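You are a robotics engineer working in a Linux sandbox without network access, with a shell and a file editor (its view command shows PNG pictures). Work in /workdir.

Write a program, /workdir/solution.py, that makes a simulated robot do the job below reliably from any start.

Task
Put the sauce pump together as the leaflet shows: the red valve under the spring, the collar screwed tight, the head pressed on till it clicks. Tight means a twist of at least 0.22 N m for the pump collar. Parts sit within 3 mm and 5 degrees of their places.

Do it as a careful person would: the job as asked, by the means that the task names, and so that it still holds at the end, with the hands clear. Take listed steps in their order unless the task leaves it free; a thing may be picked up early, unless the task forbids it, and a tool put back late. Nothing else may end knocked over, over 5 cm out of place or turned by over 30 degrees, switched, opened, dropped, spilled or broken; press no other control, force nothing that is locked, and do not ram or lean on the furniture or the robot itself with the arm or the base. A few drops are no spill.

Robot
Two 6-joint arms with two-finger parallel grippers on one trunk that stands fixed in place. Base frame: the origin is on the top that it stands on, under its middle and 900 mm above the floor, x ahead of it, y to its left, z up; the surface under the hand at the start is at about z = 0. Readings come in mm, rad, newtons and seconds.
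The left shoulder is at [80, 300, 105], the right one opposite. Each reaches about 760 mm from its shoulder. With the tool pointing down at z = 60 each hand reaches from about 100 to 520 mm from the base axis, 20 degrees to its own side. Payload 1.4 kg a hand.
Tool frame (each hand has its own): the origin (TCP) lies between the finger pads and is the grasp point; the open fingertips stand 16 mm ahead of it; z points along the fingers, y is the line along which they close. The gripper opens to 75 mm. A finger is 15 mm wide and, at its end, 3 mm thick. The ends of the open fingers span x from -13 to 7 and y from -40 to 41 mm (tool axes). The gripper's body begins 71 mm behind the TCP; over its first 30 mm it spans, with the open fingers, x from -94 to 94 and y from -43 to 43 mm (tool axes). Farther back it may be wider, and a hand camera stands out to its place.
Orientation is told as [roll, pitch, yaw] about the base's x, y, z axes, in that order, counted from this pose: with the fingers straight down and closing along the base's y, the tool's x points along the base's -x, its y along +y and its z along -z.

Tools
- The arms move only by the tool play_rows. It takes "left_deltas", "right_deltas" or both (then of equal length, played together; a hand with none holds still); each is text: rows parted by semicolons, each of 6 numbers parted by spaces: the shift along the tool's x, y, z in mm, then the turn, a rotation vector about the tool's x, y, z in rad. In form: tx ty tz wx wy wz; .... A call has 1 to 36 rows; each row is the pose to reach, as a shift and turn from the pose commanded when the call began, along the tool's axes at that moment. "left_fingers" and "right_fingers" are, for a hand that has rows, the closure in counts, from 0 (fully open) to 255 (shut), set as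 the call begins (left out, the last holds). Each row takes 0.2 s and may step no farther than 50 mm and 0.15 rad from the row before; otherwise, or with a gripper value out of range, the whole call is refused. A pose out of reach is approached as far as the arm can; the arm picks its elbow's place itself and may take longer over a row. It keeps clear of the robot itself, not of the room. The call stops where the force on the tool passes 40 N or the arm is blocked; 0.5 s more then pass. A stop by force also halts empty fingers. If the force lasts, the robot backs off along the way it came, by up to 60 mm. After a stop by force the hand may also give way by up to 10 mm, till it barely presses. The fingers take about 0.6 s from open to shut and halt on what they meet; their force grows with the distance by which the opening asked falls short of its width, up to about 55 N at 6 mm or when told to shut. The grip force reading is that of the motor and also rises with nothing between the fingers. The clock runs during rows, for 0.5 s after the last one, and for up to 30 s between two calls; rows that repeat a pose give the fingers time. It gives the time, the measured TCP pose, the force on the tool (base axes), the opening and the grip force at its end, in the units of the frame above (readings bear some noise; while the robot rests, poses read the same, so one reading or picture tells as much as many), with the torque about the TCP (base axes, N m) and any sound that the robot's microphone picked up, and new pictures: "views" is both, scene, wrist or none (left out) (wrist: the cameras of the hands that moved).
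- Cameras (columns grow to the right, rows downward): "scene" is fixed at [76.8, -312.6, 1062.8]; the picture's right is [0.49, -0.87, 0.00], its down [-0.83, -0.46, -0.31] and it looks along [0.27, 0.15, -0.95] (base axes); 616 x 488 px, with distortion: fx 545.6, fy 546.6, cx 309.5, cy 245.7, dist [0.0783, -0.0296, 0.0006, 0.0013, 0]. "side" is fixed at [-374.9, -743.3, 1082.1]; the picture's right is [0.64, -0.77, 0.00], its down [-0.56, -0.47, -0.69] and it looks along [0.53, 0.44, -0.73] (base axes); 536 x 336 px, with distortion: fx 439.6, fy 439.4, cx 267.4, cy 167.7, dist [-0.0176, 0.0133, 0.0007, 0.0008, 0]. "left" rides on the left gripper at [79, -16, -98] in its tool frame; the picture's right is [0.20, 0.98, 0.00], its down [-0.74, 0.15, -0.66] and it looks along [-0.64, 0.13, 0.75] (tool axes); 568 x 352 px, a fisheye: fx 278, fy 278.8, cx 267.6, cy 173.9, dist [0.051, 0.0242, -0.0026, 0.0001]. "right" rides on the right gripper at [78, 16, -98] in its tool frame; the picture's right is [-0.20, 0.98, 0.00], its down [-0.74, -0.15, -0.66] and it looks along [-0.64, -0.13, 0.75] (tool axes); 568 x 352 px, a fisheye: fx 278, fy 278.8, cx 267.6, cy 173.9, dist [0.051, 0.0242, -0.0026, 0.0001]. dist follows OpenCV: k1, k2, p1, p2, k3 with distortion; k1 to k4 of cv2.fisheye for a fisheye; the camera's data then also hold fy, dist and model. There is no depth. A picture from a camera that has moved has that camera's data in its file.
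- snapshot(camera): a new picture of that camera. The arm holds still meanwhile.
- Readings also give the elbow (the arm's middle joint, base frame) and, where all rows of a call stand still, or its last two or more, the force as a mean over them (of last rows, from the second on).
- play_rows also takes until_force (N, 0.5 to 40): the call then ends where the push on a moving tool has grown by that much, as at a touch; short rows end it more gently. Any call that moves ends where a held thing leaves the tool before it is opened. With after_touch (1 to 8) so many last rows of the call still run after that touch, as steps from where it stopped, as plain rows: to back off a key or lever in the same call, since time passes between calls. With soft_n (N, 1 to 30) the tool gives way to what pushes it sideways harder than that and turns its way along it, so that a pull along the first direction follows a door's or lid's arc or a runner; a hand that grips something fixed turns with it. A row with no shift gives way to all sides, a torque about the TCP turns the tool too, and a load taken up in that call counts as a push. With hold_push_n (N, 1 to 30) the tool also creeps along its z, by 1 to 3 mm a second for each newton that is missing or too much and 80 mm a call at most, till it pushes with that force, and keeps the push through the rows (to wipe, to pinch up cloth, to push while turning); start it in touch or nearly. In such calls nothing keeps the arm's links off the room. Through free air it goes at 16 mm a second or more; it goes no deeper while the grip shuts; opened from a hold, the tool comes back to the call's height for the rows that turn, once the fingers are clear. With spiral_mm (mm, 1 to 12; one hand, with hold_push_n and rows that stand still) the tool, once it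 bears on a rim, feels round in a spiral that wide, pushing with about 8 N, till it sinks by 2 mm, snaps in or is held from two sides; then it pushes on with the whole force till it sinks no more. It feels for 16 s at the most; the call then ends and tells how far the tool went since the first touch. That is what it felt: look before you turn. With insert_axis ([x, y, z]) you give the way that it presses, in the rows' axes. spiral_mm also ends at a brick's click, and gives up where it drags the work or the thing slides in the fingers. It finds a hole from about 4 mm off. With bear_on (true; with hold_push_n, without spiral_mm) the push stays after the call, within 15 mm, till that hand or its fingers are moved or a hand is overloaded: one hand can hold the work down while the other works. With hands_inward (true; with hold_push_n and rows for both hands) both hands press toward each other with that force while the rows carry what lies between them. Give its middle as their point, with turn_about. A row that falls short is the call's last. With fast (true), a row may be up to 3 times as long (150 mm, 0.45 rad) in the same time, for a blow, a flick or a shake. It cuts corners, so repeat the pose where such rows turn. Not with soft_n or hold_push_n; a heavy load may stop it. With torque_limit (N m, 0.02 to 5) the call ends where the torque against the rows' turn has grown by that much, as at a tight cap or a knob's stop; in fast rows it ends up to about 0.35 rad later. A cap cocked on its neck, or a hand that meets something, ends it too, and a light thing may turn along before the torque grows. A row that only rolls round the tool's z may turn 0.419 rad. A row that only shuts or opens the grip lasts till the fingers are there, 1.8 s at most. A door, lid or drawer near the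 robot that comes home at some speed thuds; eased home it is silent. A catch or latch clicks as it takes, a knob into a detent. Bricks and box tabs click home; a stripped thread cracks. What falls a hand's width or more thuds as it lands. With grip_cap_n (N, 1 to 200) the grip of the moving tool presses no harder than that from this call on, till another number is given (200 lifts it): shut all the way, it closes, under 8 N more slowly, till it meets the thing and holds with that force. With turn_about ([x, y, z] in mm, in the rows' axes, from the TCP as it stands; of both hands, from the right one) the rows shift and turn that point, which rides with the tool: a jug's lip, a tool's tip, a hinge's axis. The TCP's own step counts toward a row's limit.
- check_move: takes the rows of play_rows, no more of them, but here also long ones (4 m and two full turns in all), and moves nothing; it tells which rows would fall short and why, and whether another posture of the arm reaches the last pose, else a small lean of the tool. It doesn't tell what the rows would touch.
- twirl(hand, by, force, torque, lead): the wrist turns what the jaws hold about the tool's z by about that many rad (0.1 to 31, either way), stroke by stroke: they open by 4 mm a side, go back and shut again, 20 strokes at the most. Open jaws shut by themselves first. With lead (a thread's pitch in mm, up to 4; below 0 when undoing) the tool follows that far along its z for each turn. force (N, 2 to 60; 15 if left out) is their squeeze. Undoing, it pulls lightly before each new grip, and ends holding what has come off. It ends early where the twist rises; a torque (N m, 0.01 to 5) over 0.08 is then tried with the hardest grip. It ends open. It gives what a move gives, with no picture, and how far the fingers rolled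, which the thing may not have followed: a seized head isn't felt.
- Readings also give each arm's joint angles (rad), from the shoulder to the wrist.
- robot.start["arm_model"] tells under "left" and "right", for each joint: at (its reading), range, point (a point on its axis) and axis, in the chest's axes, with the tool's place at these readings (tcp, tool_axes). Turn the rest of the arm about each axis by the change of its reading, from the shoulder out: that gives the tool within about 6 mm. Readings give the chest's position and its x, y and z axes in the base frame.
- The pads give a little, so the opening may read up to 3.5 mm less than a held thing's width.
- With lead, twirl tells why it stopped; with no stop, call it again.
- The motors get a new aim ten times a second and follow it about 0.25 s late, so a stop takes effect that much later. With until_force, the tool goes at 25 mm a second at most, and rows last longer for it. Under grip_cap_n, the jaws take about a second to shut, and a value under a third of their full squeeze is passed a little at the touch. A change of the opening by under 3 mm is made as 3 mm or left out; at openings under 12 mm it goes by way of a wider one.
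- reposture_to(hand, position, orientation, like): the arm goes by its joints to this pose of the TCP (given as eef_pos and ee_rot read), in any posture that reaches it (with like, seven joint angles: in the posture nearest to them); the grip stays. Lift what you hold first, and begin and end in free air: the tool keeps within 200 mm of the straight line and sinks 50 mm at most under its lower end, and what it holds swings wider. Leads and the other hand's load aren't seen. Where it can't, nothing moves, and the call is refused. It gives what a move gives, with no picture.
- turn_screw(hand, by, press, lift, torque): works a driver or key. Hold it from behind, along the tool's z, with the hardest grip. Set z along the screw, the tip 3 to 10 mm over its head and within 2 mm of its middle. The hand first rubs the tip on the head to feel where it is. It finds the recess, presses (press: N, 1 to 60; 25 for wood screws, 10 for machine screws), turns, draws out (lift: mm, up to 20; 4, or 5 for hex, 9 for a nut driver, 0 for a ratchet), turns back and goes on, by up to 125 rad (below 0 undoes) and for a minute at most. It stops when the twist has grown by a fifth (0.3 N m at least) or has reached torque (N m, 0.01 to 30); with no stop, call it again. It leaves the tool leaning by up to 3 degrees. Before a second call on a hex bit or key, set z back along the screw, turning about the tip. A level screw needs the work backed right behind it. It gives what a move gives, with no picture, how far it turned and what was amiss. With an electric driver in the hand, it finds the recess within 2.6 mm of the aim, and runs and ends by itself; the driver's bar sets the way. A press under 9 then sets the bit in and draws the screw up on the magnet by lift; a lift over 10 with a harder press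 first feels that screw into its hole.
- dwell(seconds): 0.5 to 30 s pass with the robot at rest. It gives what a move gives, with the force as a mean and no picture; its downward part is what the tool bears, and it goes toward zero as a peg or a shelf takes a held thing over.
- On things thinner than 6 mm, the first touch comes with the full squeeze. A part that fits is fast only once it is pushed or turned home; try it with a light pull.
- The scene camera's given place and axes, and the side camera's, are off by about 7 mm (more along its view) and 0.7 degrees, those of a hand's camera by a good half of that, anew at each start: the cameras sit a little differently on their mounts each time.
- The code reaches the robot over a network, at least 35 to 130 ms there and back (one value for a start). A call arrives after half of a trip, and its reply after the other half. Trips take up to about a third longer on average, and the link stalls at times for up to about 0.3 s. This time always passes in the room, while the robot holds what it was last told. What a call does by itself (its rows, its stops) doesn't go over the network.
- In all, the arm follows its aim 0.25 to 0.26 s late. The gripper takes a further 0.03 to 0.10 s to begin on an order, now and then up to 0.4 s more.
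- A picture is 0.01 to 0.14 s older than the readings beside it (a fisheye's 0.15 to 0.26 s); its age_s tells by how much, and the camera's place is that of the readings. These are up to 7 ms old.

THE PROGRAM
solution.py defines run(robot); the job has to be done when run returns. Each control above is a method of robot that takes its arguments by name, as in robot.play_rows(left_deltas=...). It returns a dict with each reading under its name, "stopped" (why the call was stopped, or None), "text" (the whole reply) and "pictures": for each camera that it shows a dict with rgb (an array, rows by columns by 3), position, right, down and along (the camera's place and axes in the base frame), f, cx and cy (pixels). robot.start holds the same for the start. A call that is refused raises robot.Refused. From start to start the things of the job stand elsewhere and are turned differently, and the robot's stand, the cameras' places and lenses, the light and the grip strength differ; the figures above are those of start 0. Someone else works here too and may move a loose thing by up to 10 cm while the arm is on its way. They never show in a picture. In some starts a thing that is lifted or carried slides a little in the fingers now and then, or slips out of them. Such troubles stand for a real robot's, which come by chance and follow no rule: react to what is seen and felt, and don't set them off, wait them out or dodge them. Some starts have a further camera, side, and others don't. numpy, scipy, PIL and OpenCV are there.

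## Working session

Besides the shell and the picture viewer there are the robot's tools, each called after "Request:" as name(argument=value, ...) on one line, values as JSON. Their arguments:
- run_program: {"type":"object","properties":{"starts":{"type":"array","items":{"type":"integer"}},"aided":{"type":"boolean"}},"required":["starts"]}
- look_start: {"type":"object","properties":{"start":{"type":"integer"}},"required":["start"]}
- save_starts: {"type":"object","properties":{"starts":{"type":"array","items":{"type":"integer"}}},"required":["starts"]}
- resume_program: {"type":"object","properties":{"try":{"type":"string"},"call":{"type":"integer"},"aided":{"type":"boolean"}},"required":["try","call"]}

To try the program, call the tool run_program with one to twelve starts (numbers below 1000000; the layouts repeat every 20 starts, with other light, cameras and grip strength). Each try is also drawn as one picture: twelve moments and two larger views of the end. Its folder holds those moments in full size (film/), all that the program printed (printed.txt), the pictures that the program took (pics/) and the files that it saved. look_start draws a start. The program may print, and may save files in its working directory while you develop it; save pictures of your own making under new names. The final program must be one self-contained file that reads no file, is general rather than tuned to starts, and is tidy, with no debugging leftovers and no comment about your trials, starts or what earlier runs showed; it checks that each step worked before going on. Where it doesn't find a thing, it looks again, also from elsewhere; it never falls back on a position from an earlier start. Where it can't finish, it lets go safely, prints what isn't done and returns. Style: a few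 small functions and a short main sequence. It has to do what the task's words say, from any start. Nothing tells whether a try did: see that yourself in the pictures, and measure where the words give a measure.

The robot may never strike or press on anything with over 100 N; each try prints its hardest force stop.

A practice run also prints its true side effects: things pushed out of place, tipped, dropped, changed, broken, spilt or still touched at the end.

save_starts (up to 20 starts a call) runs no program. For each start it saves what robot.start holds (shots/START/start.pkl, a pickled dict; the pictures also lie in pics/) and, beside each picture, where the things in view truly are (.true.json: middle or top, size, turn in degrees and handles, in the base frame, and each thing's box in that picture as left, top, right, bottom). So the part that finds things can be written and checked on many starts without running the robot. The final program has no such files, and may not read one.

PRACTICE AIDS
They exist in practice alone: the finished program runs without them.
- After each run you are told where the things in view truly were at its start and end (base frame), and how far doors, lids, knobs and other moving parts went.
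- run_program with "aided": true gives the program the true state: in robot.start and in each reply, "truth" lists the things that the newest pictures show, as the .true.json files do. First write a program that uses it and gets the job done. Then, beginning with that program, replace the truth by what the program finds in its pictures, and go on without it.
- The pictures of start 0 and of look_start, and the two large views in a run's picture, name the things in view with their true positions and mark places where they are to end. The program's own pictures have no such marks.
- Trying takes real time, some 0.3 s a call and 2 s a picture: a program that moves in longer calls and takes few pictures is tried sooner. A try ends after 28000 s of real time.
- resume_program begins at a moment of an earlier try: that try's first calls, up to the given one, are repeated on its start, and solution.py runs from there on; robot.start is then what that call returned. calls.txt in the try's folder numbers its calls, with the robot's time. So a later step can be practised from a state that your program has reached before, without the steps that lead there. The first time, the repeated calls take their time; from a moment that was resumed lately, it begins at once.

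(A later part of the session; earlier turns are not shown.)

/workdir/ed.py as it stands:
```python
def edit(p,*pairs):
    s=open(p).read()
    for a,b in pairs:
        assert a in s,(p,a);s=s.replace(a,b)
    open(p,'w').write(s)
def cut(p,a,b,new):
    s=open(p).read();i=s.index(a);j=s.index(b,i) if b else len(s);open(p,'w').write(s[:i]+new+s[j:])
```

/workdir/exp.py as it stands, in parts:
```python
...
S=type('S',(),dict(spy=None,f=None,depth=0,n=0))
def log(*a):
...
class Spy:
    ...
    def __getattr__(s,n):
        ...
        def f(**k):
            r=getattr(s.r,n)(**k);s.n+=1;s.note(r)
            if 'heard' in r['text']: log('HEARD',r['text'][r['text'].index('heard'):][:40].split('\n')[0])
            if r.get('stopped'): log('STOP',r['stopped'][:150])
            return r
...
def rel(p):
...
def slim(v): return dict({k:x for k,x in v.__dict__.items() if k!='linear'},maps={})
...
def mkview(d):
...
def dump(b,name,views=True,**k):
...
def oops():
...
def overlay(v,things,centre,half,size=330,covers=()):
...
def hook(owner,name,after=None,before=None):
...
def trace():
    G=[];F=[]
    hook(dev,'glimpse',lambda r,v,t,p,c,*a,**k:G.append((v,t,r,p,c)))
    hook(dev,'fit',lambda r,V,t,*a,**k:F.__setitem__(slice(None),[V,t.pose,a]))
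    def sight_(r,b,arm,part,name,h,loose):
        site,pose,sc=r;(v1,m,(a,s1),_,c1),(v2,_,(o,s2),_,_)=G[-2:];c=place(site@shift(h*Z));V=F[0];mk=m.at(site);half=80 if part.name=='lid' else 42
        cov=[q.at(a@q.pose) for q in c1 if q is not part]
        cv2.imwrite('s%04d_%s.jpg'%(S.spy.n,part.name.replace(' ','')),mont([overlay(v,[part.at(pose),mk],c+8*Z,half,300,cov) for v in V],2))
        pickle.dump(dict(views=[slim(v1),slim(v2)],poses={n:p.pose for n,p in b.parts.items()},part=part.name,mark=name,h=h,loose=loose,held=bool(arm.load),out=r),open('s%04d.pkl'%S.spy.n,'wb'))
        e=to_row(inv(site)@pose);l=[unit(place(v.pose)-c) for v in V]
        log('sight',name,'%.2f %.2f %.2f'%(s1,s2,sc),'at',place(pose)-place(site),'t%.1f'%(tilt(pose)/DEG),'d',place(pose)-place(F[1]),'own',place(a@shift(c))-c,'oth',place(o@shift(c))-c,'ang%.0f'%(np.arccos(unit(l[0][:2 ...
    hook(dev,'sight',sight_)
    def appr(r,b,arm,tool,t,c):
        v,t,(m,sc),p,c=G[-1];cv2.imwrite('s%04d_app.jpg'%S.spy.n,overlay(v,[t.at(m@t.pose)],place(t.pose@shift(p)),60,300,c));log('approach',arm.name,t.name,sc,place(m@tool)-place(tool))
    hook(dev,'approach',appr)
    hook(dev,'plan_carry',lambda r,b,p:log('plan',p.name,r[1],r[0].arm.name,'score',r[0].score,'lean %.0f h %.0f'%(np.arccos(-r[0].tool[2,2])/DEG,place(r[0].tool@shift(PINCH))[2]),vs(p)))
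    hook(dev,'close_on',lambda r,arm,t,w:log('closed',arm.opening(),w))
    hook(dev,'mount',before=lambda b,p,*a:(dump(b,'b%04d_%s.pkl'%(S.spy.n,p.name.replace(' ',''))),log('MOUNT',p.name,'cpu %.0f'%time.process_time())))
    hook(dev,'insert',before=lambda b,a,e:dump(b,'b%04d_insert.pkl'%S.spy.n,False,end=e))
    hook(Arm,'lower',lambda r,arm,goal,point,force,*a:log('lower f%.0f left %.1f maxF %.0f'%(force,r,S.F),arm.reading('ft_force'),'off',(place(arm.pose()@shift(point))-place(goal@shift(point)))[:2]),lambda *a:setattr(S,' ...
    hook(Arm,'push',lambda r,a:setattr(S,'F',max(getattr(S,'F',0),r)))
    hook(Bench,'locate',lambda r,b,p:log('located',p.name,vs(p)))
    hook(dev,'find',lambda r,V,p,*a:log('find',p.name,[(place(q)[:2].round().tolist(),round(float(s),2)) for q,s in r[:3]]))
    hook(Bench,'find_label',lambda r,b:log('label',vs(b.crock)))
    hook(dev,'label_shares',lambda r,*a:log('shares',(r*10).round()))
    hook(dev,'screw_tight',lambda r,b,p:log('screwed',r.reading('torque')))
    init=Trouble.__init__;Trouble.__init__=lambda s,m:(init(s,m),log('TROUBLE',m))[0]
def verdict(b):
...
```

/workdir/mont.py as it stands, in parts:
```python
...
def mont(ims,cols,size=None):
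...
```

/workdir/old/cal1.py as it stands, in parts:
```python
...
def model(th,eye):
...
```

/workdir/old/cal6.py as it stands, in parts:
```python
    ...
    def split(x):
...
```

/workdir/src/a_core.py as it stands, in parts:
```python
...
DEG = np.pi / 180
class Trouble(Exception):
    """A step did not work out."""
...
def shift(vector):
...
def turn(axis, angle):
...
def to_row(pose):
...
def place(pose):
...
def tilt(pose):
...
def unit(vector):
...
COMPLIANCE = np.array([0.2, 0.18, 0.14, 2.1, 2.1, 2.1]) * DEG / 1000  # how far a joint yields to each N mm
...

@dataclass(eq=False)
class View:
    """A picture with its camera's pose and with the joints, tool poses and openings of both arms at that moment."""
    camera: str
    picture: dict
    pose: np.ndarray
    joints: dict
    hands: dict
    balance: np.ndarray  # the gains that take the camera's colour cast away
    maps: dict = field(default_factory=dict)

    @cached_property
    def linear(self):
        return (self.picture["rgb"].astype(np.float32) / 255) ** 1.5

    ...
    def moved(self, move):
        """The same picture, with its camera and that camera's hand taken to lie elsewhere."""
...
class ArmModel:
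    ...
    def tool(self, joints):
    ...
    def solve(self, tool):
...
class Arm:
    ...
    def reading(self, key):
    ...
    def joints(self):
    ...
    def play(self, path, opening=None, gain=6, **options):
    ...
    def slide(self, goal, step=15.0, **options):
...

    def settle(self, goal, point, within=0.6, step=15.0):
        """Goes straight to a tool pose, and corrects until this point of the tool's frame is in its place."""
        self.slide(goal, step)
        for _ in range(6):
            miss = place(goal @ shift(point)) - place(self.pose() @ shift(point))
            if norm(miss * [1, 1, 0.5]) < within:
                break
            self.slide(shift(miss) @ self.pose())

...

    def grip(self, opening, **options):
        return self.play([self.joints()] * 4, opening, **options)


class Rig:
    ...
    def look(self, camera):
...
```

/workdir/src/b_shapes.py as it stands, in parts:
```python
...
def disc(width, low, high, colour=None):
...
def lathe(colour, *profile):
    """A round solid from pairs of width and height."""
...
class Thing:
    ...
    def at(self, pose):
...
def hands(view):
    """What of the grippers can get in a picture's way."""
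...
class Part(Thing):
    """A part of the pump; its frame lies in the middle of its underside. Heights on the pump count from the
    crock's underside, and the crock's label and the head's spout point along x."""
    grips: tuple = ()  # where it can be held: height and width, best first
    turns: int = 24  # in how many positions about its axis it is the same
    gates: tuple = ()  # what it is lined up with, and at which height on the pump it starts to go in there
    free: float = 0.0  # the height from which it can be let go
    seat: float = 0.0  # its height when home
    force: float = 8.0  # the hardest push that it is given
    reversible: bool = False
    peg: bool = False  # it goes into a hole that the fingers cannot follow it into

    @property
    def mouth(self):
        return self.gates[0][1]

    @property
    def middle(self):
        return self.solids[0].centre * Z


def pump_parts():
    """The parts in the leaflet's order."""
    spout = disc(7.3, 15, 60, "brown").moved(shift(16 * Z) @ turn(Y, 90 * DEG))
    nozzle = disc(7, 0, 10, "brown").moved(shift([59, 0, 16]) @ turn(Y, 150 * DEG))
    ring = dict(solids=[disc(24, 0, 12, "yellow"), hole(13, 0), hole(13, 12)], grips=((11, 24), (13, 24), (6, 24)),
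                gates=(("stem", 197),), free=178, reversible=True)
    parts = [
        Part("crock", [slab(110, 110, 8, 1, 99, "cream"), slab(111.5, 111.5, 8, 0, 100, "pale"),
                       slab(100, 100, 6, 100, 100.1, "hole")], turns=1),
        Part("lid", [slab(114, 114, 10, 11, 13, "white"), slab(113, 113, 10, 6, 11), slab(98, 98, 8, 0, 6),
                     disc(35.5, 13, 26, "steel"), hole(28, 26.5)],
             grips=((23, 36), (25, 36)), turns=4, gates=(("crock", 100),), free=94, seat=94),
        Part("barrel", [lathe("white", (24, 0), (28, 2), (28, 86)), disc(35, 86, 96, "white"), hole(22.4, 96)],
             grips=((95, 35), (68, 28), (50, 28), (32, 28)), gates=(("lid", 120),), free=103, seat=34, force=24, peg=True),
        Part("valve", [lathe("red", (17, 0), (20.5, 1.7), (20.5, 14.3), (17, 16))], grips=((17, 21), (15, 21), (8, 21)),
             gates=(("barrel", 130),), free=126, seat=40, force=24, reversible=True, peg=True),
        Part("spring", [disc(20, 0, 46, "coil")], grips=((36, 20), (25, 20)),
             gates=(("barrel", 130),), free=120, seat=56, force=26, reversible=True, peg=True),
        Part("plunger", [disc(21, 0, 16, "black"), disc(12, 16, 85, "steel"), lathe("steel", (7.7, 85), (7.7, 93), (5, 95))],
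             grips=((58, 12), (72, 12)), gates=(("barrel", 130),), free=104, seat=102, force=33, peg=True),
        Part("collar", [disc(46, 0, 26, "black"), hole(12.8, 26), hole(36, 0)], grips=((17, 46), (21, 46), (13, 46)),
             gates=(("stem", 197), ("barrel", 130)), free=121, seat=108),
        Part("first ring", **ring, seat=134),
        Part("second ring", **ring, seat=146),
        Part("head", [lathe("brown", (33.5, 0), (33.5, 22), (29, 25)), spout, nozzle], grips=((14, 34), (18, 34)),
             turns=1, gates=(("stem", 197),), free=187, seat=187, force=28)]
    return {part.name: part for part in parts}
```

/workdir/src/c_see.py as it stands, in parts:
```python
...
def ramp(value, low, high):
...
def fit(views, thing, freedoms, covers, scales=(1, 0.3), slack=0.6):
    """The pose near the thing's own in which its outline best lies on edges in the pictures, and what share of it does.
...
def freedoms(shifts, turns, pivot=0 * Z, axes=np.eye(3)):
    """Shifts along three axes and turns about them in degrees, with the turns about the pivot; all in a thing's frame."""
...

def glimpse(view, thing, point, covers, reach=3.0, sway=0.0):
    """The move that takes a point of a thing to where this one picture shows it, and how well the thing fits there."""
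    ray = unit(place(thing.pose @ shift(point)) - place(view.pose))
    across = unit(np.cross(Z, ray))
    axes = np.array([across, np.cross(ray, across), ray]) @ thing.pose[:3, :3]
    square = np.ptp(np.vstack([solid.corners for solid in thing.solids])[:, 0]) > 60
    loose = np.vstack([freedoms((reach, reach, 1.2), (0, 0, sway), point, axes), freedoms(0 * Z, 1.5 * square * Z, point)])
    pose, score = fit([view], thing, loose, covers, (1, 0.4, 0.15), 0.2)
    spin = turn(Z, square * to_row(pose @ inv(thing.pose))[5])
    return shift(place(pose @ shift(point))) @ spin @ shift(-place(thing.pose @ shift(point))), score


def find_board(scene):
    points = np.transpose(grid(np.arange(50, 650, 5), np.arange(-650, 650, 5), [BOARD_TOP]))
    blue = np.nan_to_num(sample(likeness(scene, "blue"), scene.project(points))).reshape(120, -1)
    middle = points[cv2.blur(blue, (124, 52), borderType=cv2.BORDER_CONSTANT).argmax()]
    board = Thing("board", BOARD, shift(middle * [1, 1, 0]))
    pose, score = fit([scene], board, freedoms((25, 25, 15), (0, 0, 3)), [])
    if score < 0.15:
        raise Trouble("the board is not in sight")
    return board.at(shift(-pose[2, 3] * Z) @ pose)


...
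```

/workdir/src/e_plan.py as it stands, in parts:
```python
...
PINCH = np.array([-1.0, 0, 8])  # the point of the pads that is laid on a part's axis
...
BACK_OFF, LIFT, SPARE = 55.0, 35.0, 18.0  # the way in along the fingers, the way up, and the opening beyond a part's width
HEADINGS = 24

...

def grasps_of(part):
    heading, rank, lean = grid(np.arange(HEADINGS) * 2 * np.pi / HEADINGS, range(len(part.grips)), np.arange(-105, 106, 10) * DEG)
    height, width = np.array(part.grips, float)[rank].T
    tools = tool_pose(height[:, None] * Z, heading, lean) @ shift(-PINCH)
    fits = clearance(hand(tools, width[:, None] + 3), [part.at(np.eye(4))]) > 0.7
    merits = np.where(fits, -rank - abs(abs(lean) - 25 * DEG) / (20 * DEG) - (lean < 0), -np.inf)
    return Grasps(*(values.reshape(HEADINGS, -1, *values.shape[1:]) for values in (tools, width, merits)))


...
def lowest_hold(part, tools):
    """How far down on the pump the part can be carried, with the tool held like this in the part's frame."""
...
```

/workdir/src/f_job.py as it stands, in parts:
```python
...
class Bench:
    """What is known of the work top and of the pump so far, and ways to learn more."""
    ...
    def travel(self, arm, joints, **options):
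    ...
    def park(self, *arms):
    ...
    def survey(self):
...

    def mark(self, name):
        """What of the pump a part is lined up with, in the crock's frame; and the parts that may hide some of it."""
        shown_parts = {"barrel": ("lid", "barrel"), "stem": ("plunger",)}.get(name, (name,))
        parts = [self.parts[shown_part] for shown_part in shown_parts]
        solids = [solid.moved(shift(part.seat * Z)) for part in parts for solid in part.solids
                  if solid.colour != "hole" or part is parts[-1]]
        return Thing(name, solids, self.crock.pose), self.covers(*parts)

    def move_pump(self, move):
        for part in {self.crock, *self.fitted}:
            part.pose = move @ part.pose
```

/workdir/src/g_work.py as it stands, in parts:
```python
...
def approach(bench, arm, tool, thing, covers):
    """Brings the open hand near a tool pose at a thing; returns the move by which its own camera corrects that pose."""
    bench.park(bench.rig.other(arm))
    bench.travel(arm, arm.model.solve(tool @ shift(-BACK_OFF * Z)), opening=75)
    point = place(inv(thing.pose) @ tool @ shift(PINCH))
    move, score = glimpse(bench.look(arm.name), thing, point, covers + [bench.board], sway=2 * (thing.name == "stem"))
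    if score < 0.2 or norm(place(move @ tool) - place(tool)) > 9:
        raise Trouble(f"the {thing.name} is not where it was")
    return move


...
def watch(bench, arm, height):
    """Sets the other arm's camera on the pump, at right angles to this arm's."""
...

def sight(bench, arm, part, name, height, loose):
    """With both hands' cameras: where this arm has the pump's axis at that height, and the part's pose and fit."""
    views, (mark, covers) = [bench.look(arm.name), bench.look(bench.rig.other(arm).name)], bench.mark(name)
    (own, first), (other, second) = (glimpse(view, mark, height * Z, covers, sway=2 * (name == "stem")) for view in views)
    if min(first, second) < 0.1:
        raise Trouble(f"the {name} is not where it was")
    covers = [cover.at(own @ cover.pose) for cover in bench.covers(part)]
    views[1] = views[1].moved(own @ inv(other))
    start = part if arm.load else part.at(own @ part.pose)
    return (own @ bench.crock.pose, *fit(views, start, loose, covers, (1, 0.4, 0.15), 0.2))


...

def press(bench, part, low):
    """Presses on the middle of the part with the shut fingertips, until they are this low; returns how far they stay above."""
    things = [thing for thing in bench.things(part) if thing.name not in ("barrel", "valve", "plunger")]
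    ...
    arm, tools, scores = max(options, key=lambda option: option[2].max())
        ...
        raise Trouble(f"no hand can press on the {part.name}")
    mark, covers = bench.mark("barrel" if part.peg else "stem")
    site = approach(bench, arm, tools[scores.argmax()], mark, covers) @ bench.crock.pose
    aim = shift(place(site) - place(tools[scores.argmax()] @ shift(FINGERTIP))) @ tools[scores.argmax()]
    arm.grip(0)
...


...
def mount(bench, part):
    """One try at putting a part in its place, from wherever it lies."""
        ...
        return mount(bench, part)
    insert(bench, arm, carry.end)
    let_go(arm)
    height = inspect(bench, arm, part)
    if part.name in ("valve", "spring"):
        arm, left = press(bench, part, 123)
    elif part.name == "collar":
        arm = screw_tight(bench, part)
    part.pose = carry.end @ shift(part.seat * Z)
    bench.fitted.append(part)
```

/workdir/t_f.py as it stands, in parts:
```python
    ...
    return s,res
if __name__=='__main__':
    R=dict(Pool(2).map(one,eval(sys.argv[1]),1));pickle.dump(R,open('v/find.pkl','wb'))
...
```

View /workdir/v/a.jpg

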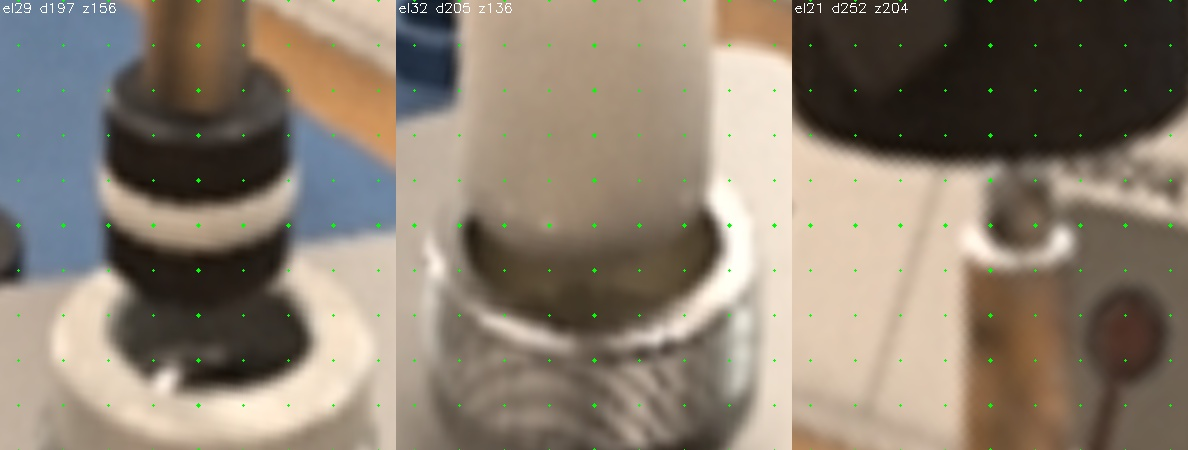

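```bash
cd /workdir && cp -r src old/src031 && cat > /tmp/p.py <<'E'
from ed import *
cut('src/a_core.py','    def settle(self','    def grip(self','''    def at(self, point):
        return place(self.pose() @ shift(point))

    def slopes(self, point):
        """How a point of the tool's frame moves with each joint."""
        points = place(self.model.tool(self.joints() + 1e-4 * np.eye(7, 6, -1)) @ shift(point))
        return (points[1:] - points[0]) / 1e-4

    def nudge(self, point, moves, gain=6):
        """Takes a point of the tool's frame through these small shifts by shoulder and elbow; the wrist would stick."""
        steps = np.asarray(moves) @ inv(self.slopes(point)[:3])
        self.play(self.joints() + np.pad(steps, ((0, 0), (0, 3))), gain=gain, soft_n=30)

    def settle(self, goal, point, within=0.6, step=15.0):
        """Goes straight to a tool pose, and corrects until this point of the tool's frame is in its place."""
        target, move = place(goal @ shift(point)), to_row(inv(self.pose()) @ goal)
        if norm(target - self.at(point)) > 6 or norm(move[3:]) > 1.5 * DEG:
            self.slide(goal, step)
        for _ in range(8):
            miss = target - self.at(point)
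            if norm(miss * [1, 1, 0.5]) < within:
                break
            self.nudge(point, [miss] * 2, 2)

    def wiggle(self, point, radius, sink=1.5):
        """Feels about for an opening, in a widening spiral and back to its middle."""
        share = np.linspace(0, 1, 31)[1:]
        radii, angles = radius * np.minimum(1.2 * share, 6 - 6 * share), 10 * np.pi * share
        self.nudge(point, np.c_[radii * np.cos(angles), radii * np.sin(angles), -sink * share])

    def push(self):
        return self.reading("ft_force")[2]

    def lower(self, goal, point, force, stride=1.5):
        """Goes straight down to a tool pose, pushing with about that force at the most, and then eases off.

        The soft joints are wound up just as an upright force bends them. Returns how far the point stays above its goal."""
        def line(height):
            return self.model.solve(shift(height * Z) @ goal)

        def send(height, lag, **options):
            aim = line(height - min(lag, 2)) + max(lag - 2, 0) * bend / give
            self.play([self.joints() + aim - sent] * 2, **options)
            return aim, self.at(point)[2] - floor

        floor, sent, lag = place(goal @ shift(point))[2], self.joints(), 0.0
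        height = self.at(point)[2] - floor
        for call in range(90):
            rises = self.slopes(point)[:, 2]
            bend, give = -COMPLIANCE * rises, COMPLIANCE @ rises ** 2
            load = min(max(self.push() - 3, 0), max(lag - 1.5, 0) / give * 2)
            if height + 0.3 * load < 0.5 or lag > 2.5 and (self.push() > force or lag > 3 + 1.3 * force * give):
                break
            lag += stride if lag > 2.5 and force > 10 else 1.5 if lag > 2.5 else min(stride, max(height, 1.2))
            sent, now = send(height, lag, gain=0 if call else 6, **({"soft_n": 30} if force <= 15 else {}))
            lag, height = max(lag + now - height, 0), now
        for _ in range(4):
            if lag < 3:
                break
            sent, now = send(height, 1.5, gain=0)
            lag, height = 1.5 + now - height, now
        return height

''')
cut('src/c_see.py','def glimpse(','def find_board','''def glimpse(view, thing, point, covers, reach=3.0, sway=0.0):
    """The pose of a thing as this one picture shows it, and how well it fits; it may sway about a point of its own."""
    ray = unit(place(thing.pose @ shift(point)) - place(view.pose))
    across = unit(np.cross(Z, ray))
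    axes = np.array([across, np.cross(ray, across), ray]) @ thing.pose[:3, :3]
    square = thing.name in ("crock", "lid")
    loose = np.vstack([freedoms((reach, reach, 1 + square), (0, 0, sway), point, axes), freedoms(0 * Z, 1.5 * square * Z, point)])
    return fit([view], thing, loose, covers, (1, 0.4, 0.15), 0.2)


def cross_sights(views, points):
    """The place that each view shows at its point. Up and down in the pictures count little, as ends show less exactly than sides."""
    rays = unit(np.array(points) - [place(view.pose) for view in views])
    across = unit(np.cross(Z, rays))
    rows = np.vstack([across, 0.12 * np.cross(rays, across), 0.04 * rays])
    return np.linalg.lstsq(rows, (rows * np.tile(points, (3, 1))).sum(1), rcond=None)[0]


''')
edit('src/b_shapes.py',
('''    gates: tuple = ()  # what it is lined up with, and at which height on the pump it starts to go in there
''','''    gates: tuple = ()  # the narrow places that it has to pass
    mouth: float = 0.0  # its height when just clear of the pump
'''),
('''    @property
    def mouth(self):
        return self.gates[0][1]

''',''),
('''@dataclass(eq=False)
class Part(Thing):''','''@dataclass
class Gate:
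    """Where a rim of a part has to pass a rim of one that is in place: both heights in the parts' own frames, how
    far the part has to go to be surely past it, the push that this may take, and how exactly they have to be in line."""
    target: str
    own: float
    other: float
    depth: float
    force: float
    within: float


@dataclass(eq=False)
class Part(Thing):'''),
('gates=(("stem", 197),), free=178','gates=(Gate("plunger", 0, 95, 6, 7, 1), Gate("plunger", 0, 85, 10, 7, 0.5)),\n                mouth=197, free=178'),
('gates=(("crock", 100),), free','gates=(Gate("crock", 0, 100, 6, 7, 0.7),), mouth=100, free'),
('gates=(("lid", 120),), free','gates=(Gate("lid", 0, 26, 14, 13, 0.7),),\n             mouth=120, free'),
('gates=(("barrel", 130),), free=126','gates=(Gate("barrel", 0, 96, 7, 16, 0.7),), mouth=130, free=126'),
('gates=(("barrel", 130),), free=120','gates=(Gate("barrel", 0, 96, 10, 18, 0.7),), mouth=130, free=120'),
('gates=(("barrel", 130),), free=104','gates=(Gate("barrel", 0, 96, 6, 12, 0.7),), mouth=130, free=104'),
('gates=(("stem", 197), ("barrel", 130)), free','gates=(Gate("plunger", 22, 95, 6, 7, 1), Gate("plunger", 22, 85, 10, 7, 0.5), Gate("barrel", 0, 96, 8, 7, 0.7)),\n             mouth=197, free'),
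('gates=(("stem", 197),), free=187','gates=(Gate("plunger", 0, 95, 6, 8, 0.5),), mouth=197, free=187'),
('[disc(21, 0, 16, "black"), disc(12, 16, 85, "steel"), lathe(','[disc(20.5, 0, 7, "black"), disc(22, 7, 11.7, "white"), disc(20.5, 11.7, 17.5, "black"),\n                         disc(12, 17.5, 85, "steel"), lathe('))
edit('src/e_plan.py',
('''    merits = np.where(fits, -rank - abs(abs(lean) - 25 * DEG) / (20 * DEG) - (lean < 0), -np.inf)
''','''    below = place(inv(tools @ mount) @ shift(-12 * Z))
    unseen = ramp(abs(np.arctan2(below[:, 1], below[:, 2])), 28 * DEG, 36 * DEG)
    merits = np.where(fits, -rank - abs(abs(lean) - 20 * DEG) / (15 * DEG) - (lean < 0) - 4 * unseen, -np.inf)
'''),('def grasps_of(part):\n','def grasps_of(part, mount):\n    """Those in which the camera at this mount sees what the part goes into are the better ones."""\n'))
cut('src/f_job.py','    def mark(self','    def move_pump','')
edit('src/g_work.py',('grasps_of(part)','grasps_of(part, bench.arms[0].model.mount)'),
('''    move, score = glimpse(bench.look(arm.name), thing, point, covers + [bench.board], sway=2 * (thing.name == "stem"))
    if score < 0.2 or norm(place(move @ tool) - place(tool)) > 9:
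        raise Trouble(f"the {thing.name} is not where it was")
    return move
''','''    pose, score = glimpse(bench.look(arm.name), thing, point, covers + [bench.board])
    move = place(pose @ shift(point)) - place(thing.pose @ shift(point))
    if score < 0.18 or norm(move) > 9:
        raise Trouble(f"the {thing.name} is not where it was")
    return shift(move)
'''))
cut('src/g_work.py','def sight(','def press(','''def sight_part(views, part, pivot, covers, wide):
    """Finds a part in two pictures, of which the second is made to agree with the first; returns how well it fits."""
    pose, _ = glimpse(views[0], part, pivot, covers, 1.5 * wide, 1.5 * wide)
    other, _ = glimpse(views[1], part.at(pose), pivot, covers, 2 + wide, 2 * wide)
    views[1] = views[1].moved(shift(place(pose @ shift(pivot)) - place(other @ shift(pivot))))
    loose = freedoms((0.7, 0.7, 0.7), (2 * wide, 2 * wide, 2 * (part.turns < 24)), pivot)
    part.pose, score = fit(views, part.at(pose), loose, covers, (1, 0.4, 0.15), 0.2)
    return score


def sight_target(bench, views, target, point):
    """Finds a point of a part of the pump in two pictures; the plunger may lean by itself, all else moves as one."""
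    covers, wobbly = bench.covers(target), target.name == "plunger"
    for wide in (1, 2.5):
        loose = freedoms(2.5 * wide * np.ones(3), wide * (2.5 * (X + Y) if wobbly else 1.5 * (target.turns < 24) * Z), 10 * Z)
        pose, score = fit(views, target, loose, covers)
        if score > 0.22:
            break
    if score < 0.1:
        raise Trouble(f"the {target.name} is not where it was")
    seen = [place(glimpse(view, target.at(pose), point, covers, 1.5, wobbly)[0] @ shift(point)) for view in views]
    pose = shift(cross_sights(views, seen) - place(pose @ shift(point))) @ pose
    if wobbly:
        target.pose = pose
    else:
        bench.move_pump(pose @ inv(target.pose))


def sight(bench, arm, part, gate):
    """With both hands' cameras: brings the poses of a part and of its gate's target up to date, as this arm has them."""
    views, before = [bench.look(arm.name), bench.look(bench.rig.other(arm).name)], part.pose
    pivot = place(inv(arm.hold) @ shift(PINCH))[2] * Z
    for wide in (1, 3):
        tried, part.pose = list(views), before
        score = sight_part(tried, part, pivot, bench.covers(part), wide)
        if score > 0.25:
            break
    if score < 0.12:
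        raise Trouble(f"the {part.name} is not where it should be")
    if arm.load:
        arm.hold = inv(arm.pose()) @ part.pose
    sight_target(bench, tried, bench.parts[gate.target], gate.other * Z)


def offset(bench, part, gate):
    """Where the part's rim is, seen from the rim that it has to pass."""
    return place(part.pose @ shift(gate.own * Z)) - place(bench.parts[gate.target].pose @ shift(gate.other * Z))


def tool_at(bench, arm, gate, spin, away):
    """The tool's pose that holds the part upright, with its rim this far from the gate's."""
    upright = shift(-place(bench.crock.pose)) @ bench.crock.pose @ spin
    return shift(place(bench.parts[gate.target].pose @ shift(gate.other * Z)) + away) @ upright @ shift(-gate.own * Z) @ inv(arm.hold)


def line_up(bench, arm, gate, spin, aside):
    """Brings the held part just over a gate."""
    away = aside + HOVER * Z
    for _ in range(4):
        arm.settle(tool_at(bench, arm, gate, spin, away), place(arm.hold @ shift(gate.own * Z)), 0.7 * gate.within)
        sight(bench, arm, arm.load, gate)
        if norm((offset(bench, arm.load, gate) - away) * [1, 1, 0.25]) < gate.within and tilt(arm.load.pose) < 2.5 * DEG:
            break


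def enter(bench, arm, gate, spin):
    """Lowers the held part through a gate, feeling about if it meets the rim; tells whether it is through."""
    part, point = arm.load, place(arm.hold @ shift(gate.own * Z))
    arm.nudge(point, np.outer([0.4, 0.8, 1, 1], -(offset(bench, part, gate)[2] + 2) * Z))
    for radius, force in ((0, 7), (3, 7), (5, 7), (0, gate.force)):
        if radius:
            arm.wiggle(point, radius)
        goal = tool_at(bench, arm, gate, spin, offset(bench, part, gate) * [1, 1, 0] - gate.depth * Z)
        if arm.lower(goal, point, force) < 0.3 * gate.depth:
            break
    sight(bench, arm, part, gate)
    return offset(bench, part, gate)[2] < -0.5 * gate.depth


def descend(bench, arm, spin, height, force):
    """Lowers the held part along the pump's axis; returns its height there."""
    goal = bench.crock.pose @ spin @ shift(height * Z)
    if arm.load.peg:
        goal = shift((place(arm.load.pose) - place(goal)) * [1, 1, 0]) @ goal
    return height + arm.lower(goal @ inv(arm.hold), place(arm.hold), force, 3)


def insert(bench, arm, end):
    """Puts the held part on the pump, lifting it and looking again whenever it stays on a rim."""
    part, spin = arm.load, inv(bench.crock.pose) @ end
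    bench.travel(arm, arm.model.solve(end @ shift((part.mouth + 14) * Z) @ inv(arm.hold)))
    watch(bench, arm, part.mouth)
    for gate in part.gates:
        for attempt in range(8):
            line_up(bench, arm, gate, spin, 0.4 * np.sqrt(max(attempt - 1, 0)) * turn(Z, 2.4 * attempt)[:3, 0])
            if enter(bench, arm, gate, spin):
                break
            arm.slide(shift((HOVER + 3 - offset(bench, part, gate)[2]) * Z) @ arm.pose())
        else:
            raise Trouble(f"the {part.name} does not go in")
    low = lowest_hold(part, inv(arm.hold))
    descend(bench, arm, spin, low - 4 * (low < part.seat + 1), part.force)


def inspect(bench, arm, part):
    """Looks at a part that has just been left on the pump; returns its height there."""
    gate = part.gates[-1]
    sight(bench, arm, part, gate)
    return bench.parts[gate.target].seat + gate.other - gate.own + offset(bench, part, gate)[2]


''')
edit('src/g_work.py',('''    mark, covers = bench.mark("barrel" if part.peg else "stem")
    site = approach(bench, arm, tools[scores.argmax()], mark, covers) @ bench.crock.pose
''','''    mark = bench.parts["barrel"] if part.peg else part
    site = approach(bench, arm, tools[scores.argmax()], mark, bench.covers(mark)) @ bench.crock.pose
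'''),('    part.pose = carry.end @ shift(part.seat * Z)\n','    part.pose = bench.crock.pose @ spin @ shift(part.seat * Z)\n'),
('    insert(bench, arm, carry.end)\n','    spin = inv(bench.crock.pose) @ carry.end\n    insert(bench, arm, carry.end)\n'))
edit('src/e_plan.py',('HEADINGS = 24','HOVER = 4.0  # how high over a rim a part is lined up with it\nHEADINGS = 24'))
cut('exp.py','    def sight_(','    hook(dev,\'plan_carry\'','''    def sight_(r,b,arm,part,gate):
        t=b.parts[gate.target];c=place(t.pose@shift(gate.other*Z));V=S.V;half=80 if part.name=='lid' else 42
        cv2.imwrite('s%04d_%s.jpg'%(S.spy.n,part.name.replace(' ','')),mont([overlay(v,[part,t],c+5*Z,half,300,b.covers(part,t)) for v in V],2))
        pickle.dump(dict(S.pre,views=[slim(v) for v in b.views[-2:]],part=part.name,gate=part.gates.index(gate),held=bool(arm.load)),open('s%04d.pkl'%S.spy.n,'wb'))
        l=[unit(place(v.pose)-c) for v in V];p=shift(gate.own*Z)
        log('sight',t.name,'%.2f %.2f/%.2f'%(S.sc,G[-2][2][1],G[-1][2][1]),'at',offset(b,part,gate),'t%.1f'%(tilt(part.pose)/DEG),'dp',place(part.pose@p)-place(S.pre['poses'][part.name]@p),'dt',c-place(S.pre['poses'][t.name]@shift(gate.other*Z)),'ang%.0f'%(np.arccos(unit(l[0][:2])@unit(l[1][:2]))/DEG),rel(part))
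    hook(dev,'sight',sight_,lambda b,arm,*a:setattr(S,'pre',dict(poses={n:p.pose for n,p in b.parts.items()},hold=arm.hold,fitted=[p.name for p in b.fitted])))
    hook(dev,'sight_part',lambda r,V,*a:(setattr(S,'V',V),setattr(S,'sc',r)))
    def appr(r,b,arm,tool,t,c):
        v,t,(m,sc),p,c=G[-1];cv2.imwrite('s%04d_app.jpg'%S.spy.n,overlay(v,[t.at(m)],place(t.pose@shift(p)),60,300,c));log('approach',arm.name,t.name,sc,place(r))
    hook(dev,'approach',appr)
    hook(dev,'enter',lambda r,*a:log('ENTER',r))
    hook(Arm,'wiggle',lambda r,a,p,rad:log('wiggle',rad,a.at(p)-S.p,a.reading('ft_force')),lambda a,p,*k:setattr(S,'p',a.at(p)))
''')
E
PYTHONPATH=. python /tmp/p.py && cat > solution.py <<'E'
import sys;sys.path.insert(0,'/workdir')
from exp import *
def run(robot):
    b=Bench(Spy(robot));trace()
    try:
        b.survey()
        for p in list(b.parts.values())[1:]: dev.mount(b,p)
        b.park(*b.arms)
    except Exception: oops()
    verdict(b)
E
cat > t_s.py <<'E'
# replay saved sights: python t_s.py run/sNNNN ...
from exp import *
def redo(f,old=False):
    d=pickle.load(open('runs/%s.pkl'%f,'rb'));V=[mkview(v) for v in d['views']]
    b=Bench.__new__(Bench);b.parts=pump_parts();b.crock=b.parts['crock']
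    for n,p in d['poses'].items(): b.parts[n].pose=p
    part=b.parts[d['part']];names=list(b.parts);b.fitted=[b.parts[n] for n in names[1:names.index(part.name)]]
    gate=part.gates[d.get('gate',0)];tool=V[0].hands[V[0].camera][0]
    arm=type('A',(),dict(name=0,hold=d.get('hold',inv(tool)@part.pose),load=d['held'],pose=lambda s:tool))()
    b.look=lambda n:V[n];b.rig=type('R',(),dict(other=lambda s,a:type('A',(),dict(name=1))))()
    pre=part.pose;t0=time.time();dev.sight(b,arm,part,gate);t=b.parts[gate.target];c=place(t.pose@shift(gate.other*Z))
    print(f,part.name,'%.2f'%S.sc,'at',offset(b,part,gate),'t%.1f'%(tilt(part.pose)/DEG),'dp',place(part.pose)-place(pre),'dt',c-place(d['poses'][t.name]@shift(gate.other*Z)),'tt%.1f'%(tilt(t.pose)/DEG),'%.1fs'%(time.time()-t0))
    return mont([overlay(v,[part,t],c+5*Z,80 if part.name=='lid' else 42,300,b.covers(part,t)) for v in S.V],2)
hook(dev,'sight_part',lambda r,V,*a:(setattr(S,'V',V),setattr(S,'sc',r)))
if __name__=='__main__':
    I=[redo(sys.argv[1]+'/s%04d'%int(n)) for n in sys.argv[2:]];cv2.imwrite('v/a.jpg',mont(I,2))
E
cat mont.py; python t_s.py 031_start59 84 160 264 386 503 566 693 247
```

```text
import cv2,numpy as np,sys
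def mont(ims,cols,size=None):
    if size is None: size=(max(i.shape[1] for i in ims),max(i.shape[0] for i in ims))
    rows=(len(ims)+cols-1)//cols
    out=np.zeros((rows*size[1],cols*size[0],3),np.uint8)
    for k,i in enumerate(ims):
        s=min(size[0]/i.shape[1],size[1]/i.shape[0])
        if abs(s-1)>1e-3: i=cv2.resize(i,None,fx=s,fy=s,interpolation=cv2.INTER_CUBIC if s>1 else cv2.INTER_AREA)
        i=i[:size[1],:size[0]]
        r,c=divmod(k,cols); out[r*size[1]:r*size[1]+i.shape[0],c*size[0]:c*size[0]+i.shape[1]]=i
    return out
031_start59/s0084 lid 0.42 at [-0.98  0.81  5.3 ] t0.3 dp [-0.06 -0.04 -0.07] dt [-0.64 -0.99  1.39] tt0.0 0.4s
031_start59/s0160 barrel 0.38 at [-0.53  0.15  6.75] t1.0 dp [-0.56  1.95 -0.04] dt [-0.44  2.27 -0.22] tt0.0 0.4s
031_start59/s0264 valve 0.49 at [-0.65 -0.07 -1.72] t1.0 dp [ 0.19 -0.07 -0.34] dt [ 0.24 -1.32  6.03] tt0.0 0.3s
031_start59/s0386 spring 0.41 at [-1.3   0.1   0.27] t0.8 dp [-0.37  0.07 -2.2 ] dt [-0.32 -2.54  2.37] tt0.0 0.2s
031_start59/s0503 plunger 0.37 at [-1.2   0.8   7.67] t1.2 dp [1.11 0.22 2.06] dt [ 1.46 -3.77  0.78] tt0.0 0.4s
031_start59/s0566 collar 0.45 at [-0.31  4.18 27.99] t0.5 dp [0.09 0.03 0.06] dt [ 1.51 -5.91  0.96] tt1.4 0.4s
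031_start59/s0693 collar 0.46 at [-4.8   8.25 32.04] t1.2 dp [-0.    0.09  0.12] dt [  4.57 -10.14  -1.72] tt3.6 0.4s
031_start59/s0247 barrel 0.40 at [  1.91  -3.22 -79.56] t1.1 dp [0.45 1.97 0.9 ] dt [0.28 2.19 0.43] tt0.0 0.4s
```

View /workdir/v/a.jpg

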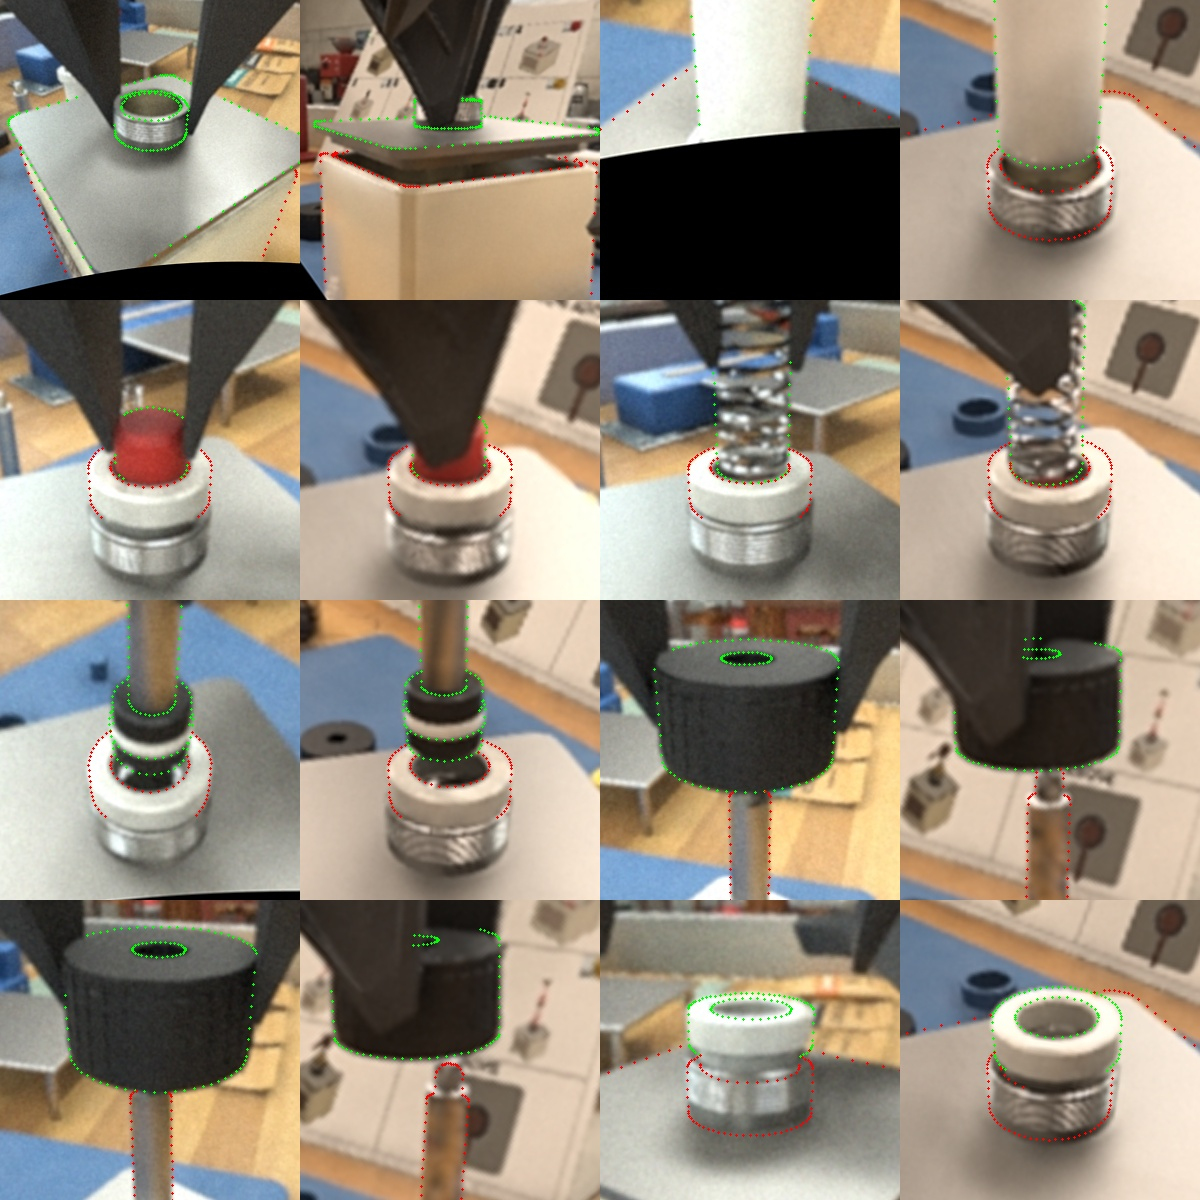

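```bash
cd /workdir && cat > /tmp/p.py <<'E'
from ed import *
edit('src/g_work.py',('low - 4 * (low < part.seat + 1)','low - 12 * (low < part.seat + 2)'),
('''    if part.name in ("valve", "spring"):
        arm, left''','''    print(part.name, height)
    if part.name in ("valve", "spring"):
        arm, left'''))
edit('exp.py',("log('HEARD',r['text'][r['text'].index('heard'):][:40].split('\\n')[0])","log('HEARD',r['text'][r['text'].index('heard'):][:40].split('\\n')[0],{k:v for k,v in r.items() if 'sound' in k or 'heard' in k})"),
("    hook(dev,'enter',","    hook(dev,'inspect',lambda r,*a:log('INSPECT',r))\n    hook(dev,'screw_tight',before=lambda b,p:dump(b,'b%04d_screw.pkl'%S.spy.n,False))\n    hook(Arm,'nudge',lambda r,a,p,m,*k:len(m)<9 and log('  nudge',np.array(m[-1]),a.at(p)-S.p0-m[-1],a.push()),lambda a,p,*k:setattr(S,'p0',a.at(p)))\n    hook(dev,'enter',"))
E
PYTHONPATH=. python /tmp/p.py; sed -i '/print(part.name, height)/d' src/g_work.py
```

```text
(no output)
```

Request:
run_program(starts=[66,78,79], aided=true)

```text
start 66: the program ran to its end; ended at 544 s after 283 calls; force stops 0; side effects: pump valve is still touched; pump valve does not stay where it was left; picture: runs/035_start66/film.png
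truly, at the start (base frame, mm): sauce crock middle [395.0, -165.0, 62.0], turned 13.0 degrees; crock lid middle [288.0, -9.0, 25.0], turned 91.0 degrees; pump barrel middle [386.0, -1.0, 60.0], turned -67.0 degrees; foot valve middle [451.0, -43.0, 20.0], turned 90.0 degrees; return spring middle [243.0, -307.0, 35.0], turned 166.0 degrees; pump plunger middle [410.0, -295.0, 60.0], turned -90.0 degrees; portion ring middle [457.0, -352.0, 18.0], turned -88.0 degrees; portion ring middle [235.0, -369.0, 18.0], turned 18.0 degrees; pump collar middle [300.0, -355.0, 25.0], turned 33.0 degrees; pump head middle [305.0, -457.0, 24.0], turned 10.0 degrees; cup of grounds middle [370.0, 330.0, 33.0], turned -90.0 degrees; roasted bean jar middle [410.0, 200.0, 50.0], turned -90.0 degrees; pump drying board middle [335.0, -170.0, 14.0], turned -90.0 degrees; probe thermometer middle [249.0, 293.0, 9.0], turned -100.0 degrees; print key middle [593.0, -310.0, 79.0], slid to -0.0 (shut 0.0, open 3.0); label printer middle [610.0, -270.0, 51.0], turned -90.0 degrees
truly, at the end (base frame, mm): sauce crock middle [399.0, -164.0, 64.0], turned 13.0 degrees; crock lid middle [402.0, -164.0, 121.0], turned 103.0 degrees; pump barrel middle [402.0, -164.0, 96.0], turned -99.0 degrees; foot valve middle [404.0, -164.0, 144.0], turned 117.0 degrees; return spring middle [243.0, -307.0, 35.0], turned 166.0 degrees; pump plunger middle [410.0, -295.0, 60.0], turned -90.0 degrees; portion ring middle [457.0, -352.0, 18.0], turned -88.0 degrees; portion ring middle [235.0, -369.0, 18.0], turned 18.0 degrees; pump collar middle [300.0, -355.0, 25.0], turned 33.0 degrees; pump head middle [305.0, -457.0, 24.0], turned 10.0 degrees; pump drying board middle [335.0, -170.0, 14.0],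 turned -90.0 degrees; teal t-shirt middle [98.0, 584.0, 32.0], its own corners (two of the hem, then the upper outer ends) [[19.0, 579.0, 1.0], [91.0, 589.0, 1.0], [148.0, 486.0, 1.0], [43.0, 661.0, 1.0]], the middle of its top edge [182.0, 562.0, 5.0], 20% lying open; print key middle [593.0, -310.0, 79.0], slid to -0.0 (shut 0.0, open 3.0); label printer middle [610.0, -270.0, 51.0], turned -90.0 degrees; label printer cover middle [661.0, -270.0, 91.0], turned to -0.0 degrees (shut 0.0, open 95.0); sauce pump leaflet middle [615.0, 28.0, 133.0], turned -92.0 degrees
truly, parts that move: print key slides from 0 (shut) to 3 (open) mm: -0 at the start, -0 to -0 on the way, -0 at the end; label printer cover turns from 0 (shut) to 95 (open) degrees: -0 at the start, -0 to -0 on the way, -0 at the end; grinder crank turns from 0 (shut) to 360 (open) degrees: -0 at the start, -0 to -0 on the way, -0 at the end
OOPS ['g_work 210 press', 'a_core 382 lower', 'a_core 370 send', 'a_core 292 play', 'a_core 407 call'] dev.Trouble: play_rows was refused: row 1 steps farther than a row can; nothing moved

start 78: the program ran to its end; ended at 491 s after 284 calls; force stops 0; side effects: none; picture: runs/035_start78/film.png
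truly, at the start (base frame, mm): sauce crock middle [255.0, 120.0, 62.0], turned 24.0 degrees; crock lid middle [279.0, 394.0, 25.0], turned 12.0 degrees; pump barrel middle [446.0, 143.0, 60.0], turned -99.0 degrees; foot valve middle [453.0, 94.0, 20.0], turned 148.0 degrees; return spring middle [343.0, -84.0, 35.0], turned -62.0 degrees; pump plunger middle [412.0, -1.0, 60.0], turned -89.0 degrees; portion ring middle [447.0, -182.0, 18.0], turned 33.0 degrees; portion ring middle [306.0, -147.0, 18.0], turned 45.0 degrees; pump collar middle [373.0, 204.0, 25.0], turned 14.0 degrees; pump head middle [262.0, -96.0, 24.0], turned -93.0 degrees; sample pouch middle [320.0, -380.0, 6.0]; pump drying board middle [335.0, 123.0, 14.0], turned -89.0 degrees; roasted bean jar middle [410.0, 500.0, 50.0], turned -90.0 degrees; sauce pump leaflet middle [619.0, 347.0, 133.0], turned -88.0 degrees; sealer jaw middle [640.0, -301.0, 160.0], turned to -24.0 degrees (shut -24.0, open 0.0); sample pouch middle [320.0, -495.0, 6.0]
truly, at the end (base frame, mm): sauce crock middle [255.0, 120.0, 62.0], turned 24.0 degrees; crock lid middle [254.0, 120.0, 119.0], turned -156.0 degrees; pump barrel middle [256.0, 120.0, 95.0], turned -145.0 degrees; foot valve middle [258.0, 120.0, 62.0], turned 65.0 degrees; return spring middle [343.0, -84.0, 35.0], turned -62.0 degrees; pump plunger middle [411.0, -1.0, 60.0], turned -89.0 degrees; portion ring middle [447.0, -182.0, 18.0], turned 33.0 degrees; portion ring middle [306.0, -147.0, 18.0], turned 45.0 degrees; pump collar middle [372.0, 204.0, 25.0], turned 14.0 degrees; pump head middle [261.0, -96.0, 24.0], turned -93.0 degrees; pump drying board middle [335.0, 123.0, 14.0], turned -89.0 degrees; print key middle [593.0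, -10.0, 79.0], slid to -0.0 (shut 0.0, open 3.0); label printer middle [610.0, 30.0, 51.0], turned -90.0 degrees; roasted bean jar middle [410.0, 500.0, 50.0], turned -90.0 degrees; label printer cover middle [661.0, 30.0, 91.0], turned to -0.0 degrees (shut 0.0, open 95.0); sauce pump leaflet middle [619.0, 347.0, 133.0], turned -88.0 degrees
truly, parts that move: sealer jaw turns from -24 (shut) to 0 (open) degrees: -24 at the start, -24 to -24 on the way, -24 at the end; print key slides from 0 (shut) to 3 (open) mm: -0 at the start, -0 to -0 on the way, -0 at the end; label printer cover turns from 0 (shut) to 95 (open) degrees: -0 at the start, -0 to -0 on the way, -0 at the end; sealer timer dial turns from 0 (shut) to 100 (open) degrees: 0 at the start, 0 to 0 on the way, 0 at the end
OOPS ['File "solution 7 run', 'g_work 260 mount', 'g_work 193 inspect', 'g_work 124 sight'] dev.Trouble: the valve is not where it should be

start 79: the program ran to its end; ended at 209 s after 74 calls; force stops 0; side effects: none; picture: runs/035_start79/film.png
truly, at the start (base frame, mm): sauce crock middle [261.0, 34.0, 62.0], turned 159.0 degrees; crock lid middle [227.0, 350.0, 25.0], turned 97.0 degrees; pump barrel middle [408.0, -53.0, 60.0], turned 53.0 degrees; foot valve middle [346.0, 413.0, 20.0], turned 134.0 degrees; return spring middle [472.0, -138.0, 35.0], turned 82.0 degrees; pump plunger middle [426.0, 1.0, 60.0], turned -91.0 degrees; portion ring middle [449.0, 122.0, 18.0], turned -78.0 degrees; portion ring middle [461.0, 50.0, 18.0], turned 28.0 degrees; pump collar middle [329.0, 236.0, 25.0], turned 94.0 degrees; pump head middle [287.0, -92.0, 24.0], turned 74.0 degrees; sample pouch middle [320.0, -380.0, 6.0]; pump drying board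 middle [353.0, 127.0, 14.0], turned -91.0 degrees; roasted bean jar middle [410.0, 500.0, 50.0], turned -90.0 degrees; sauce pump leaflet middle [637.0, 325.0, 133.0], turned -91.0 degrees; sealer jaw middle [640.0, -301.0, 160.0], turned to -24.0 degrees (shut -24.0, open 0.0); sample pouch middle [320.0, -495.0, 6.0]
truly, at the end (base frame, mm): sauce crock middle [261.0, 34.0, 62.0], turned 159.0 degrees; crock lid middle [227.0, 350.0, 25.0], turned 97.0 degrees; pump barrel middle [408.0, -53.0, 60.0], turned 53.0 degrees; foot valve middle [346.0, 413.0, 20.0], turned 134.0 degrees; return spring middle [472.0, -138.0, 35.0], turned 82.0 degrees; pump plunger middle [426.0, 1.0, 60.0], turned -91.0 degrees; portion ring middle [449.0, 122.0, 18.0], turned -78.0 degrees; portion ring middle [461.0, 50.0, 18.0], turned 28.0 degrees; pump collar middle [329.0, 236.0, 25.0], turned 94.0 degrees; pump head middle [287.0, -92.0, 24.0], turned 74.0 degrees; pump drying board middle [353.0, 127.0, 14.0], turned -91.0 degrees; sample pouch middle [320.0, -495.0, 6.0]; sample pouch middle [320.0, -380.0, 6.0]
truly, parts that move: sealer jaw turns from -24 (shut) to 0 (open) degrees: -24 at the start, -24 to -24 on the way, -24 at the end; print key slides from 0 (shut) to 3 (open) mm: -0 at the start, -0 to -0 on the way, -0 at the end; label printer cover turns from 0 (shut) to 95 (open) degrees: -0 at the start, -0 to -0 on the way, -0 at the end; sealer timer dial turns from 0 (shut) to 100 (open) degrees: 0 at the start, 0 to 0 on the way, 0 at the end
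OOPS ['File "solution 6 run', 'f_job 131 survey', 'f_job 123 find_label'] dev.Trouble: the crock's label is not to be seen
```

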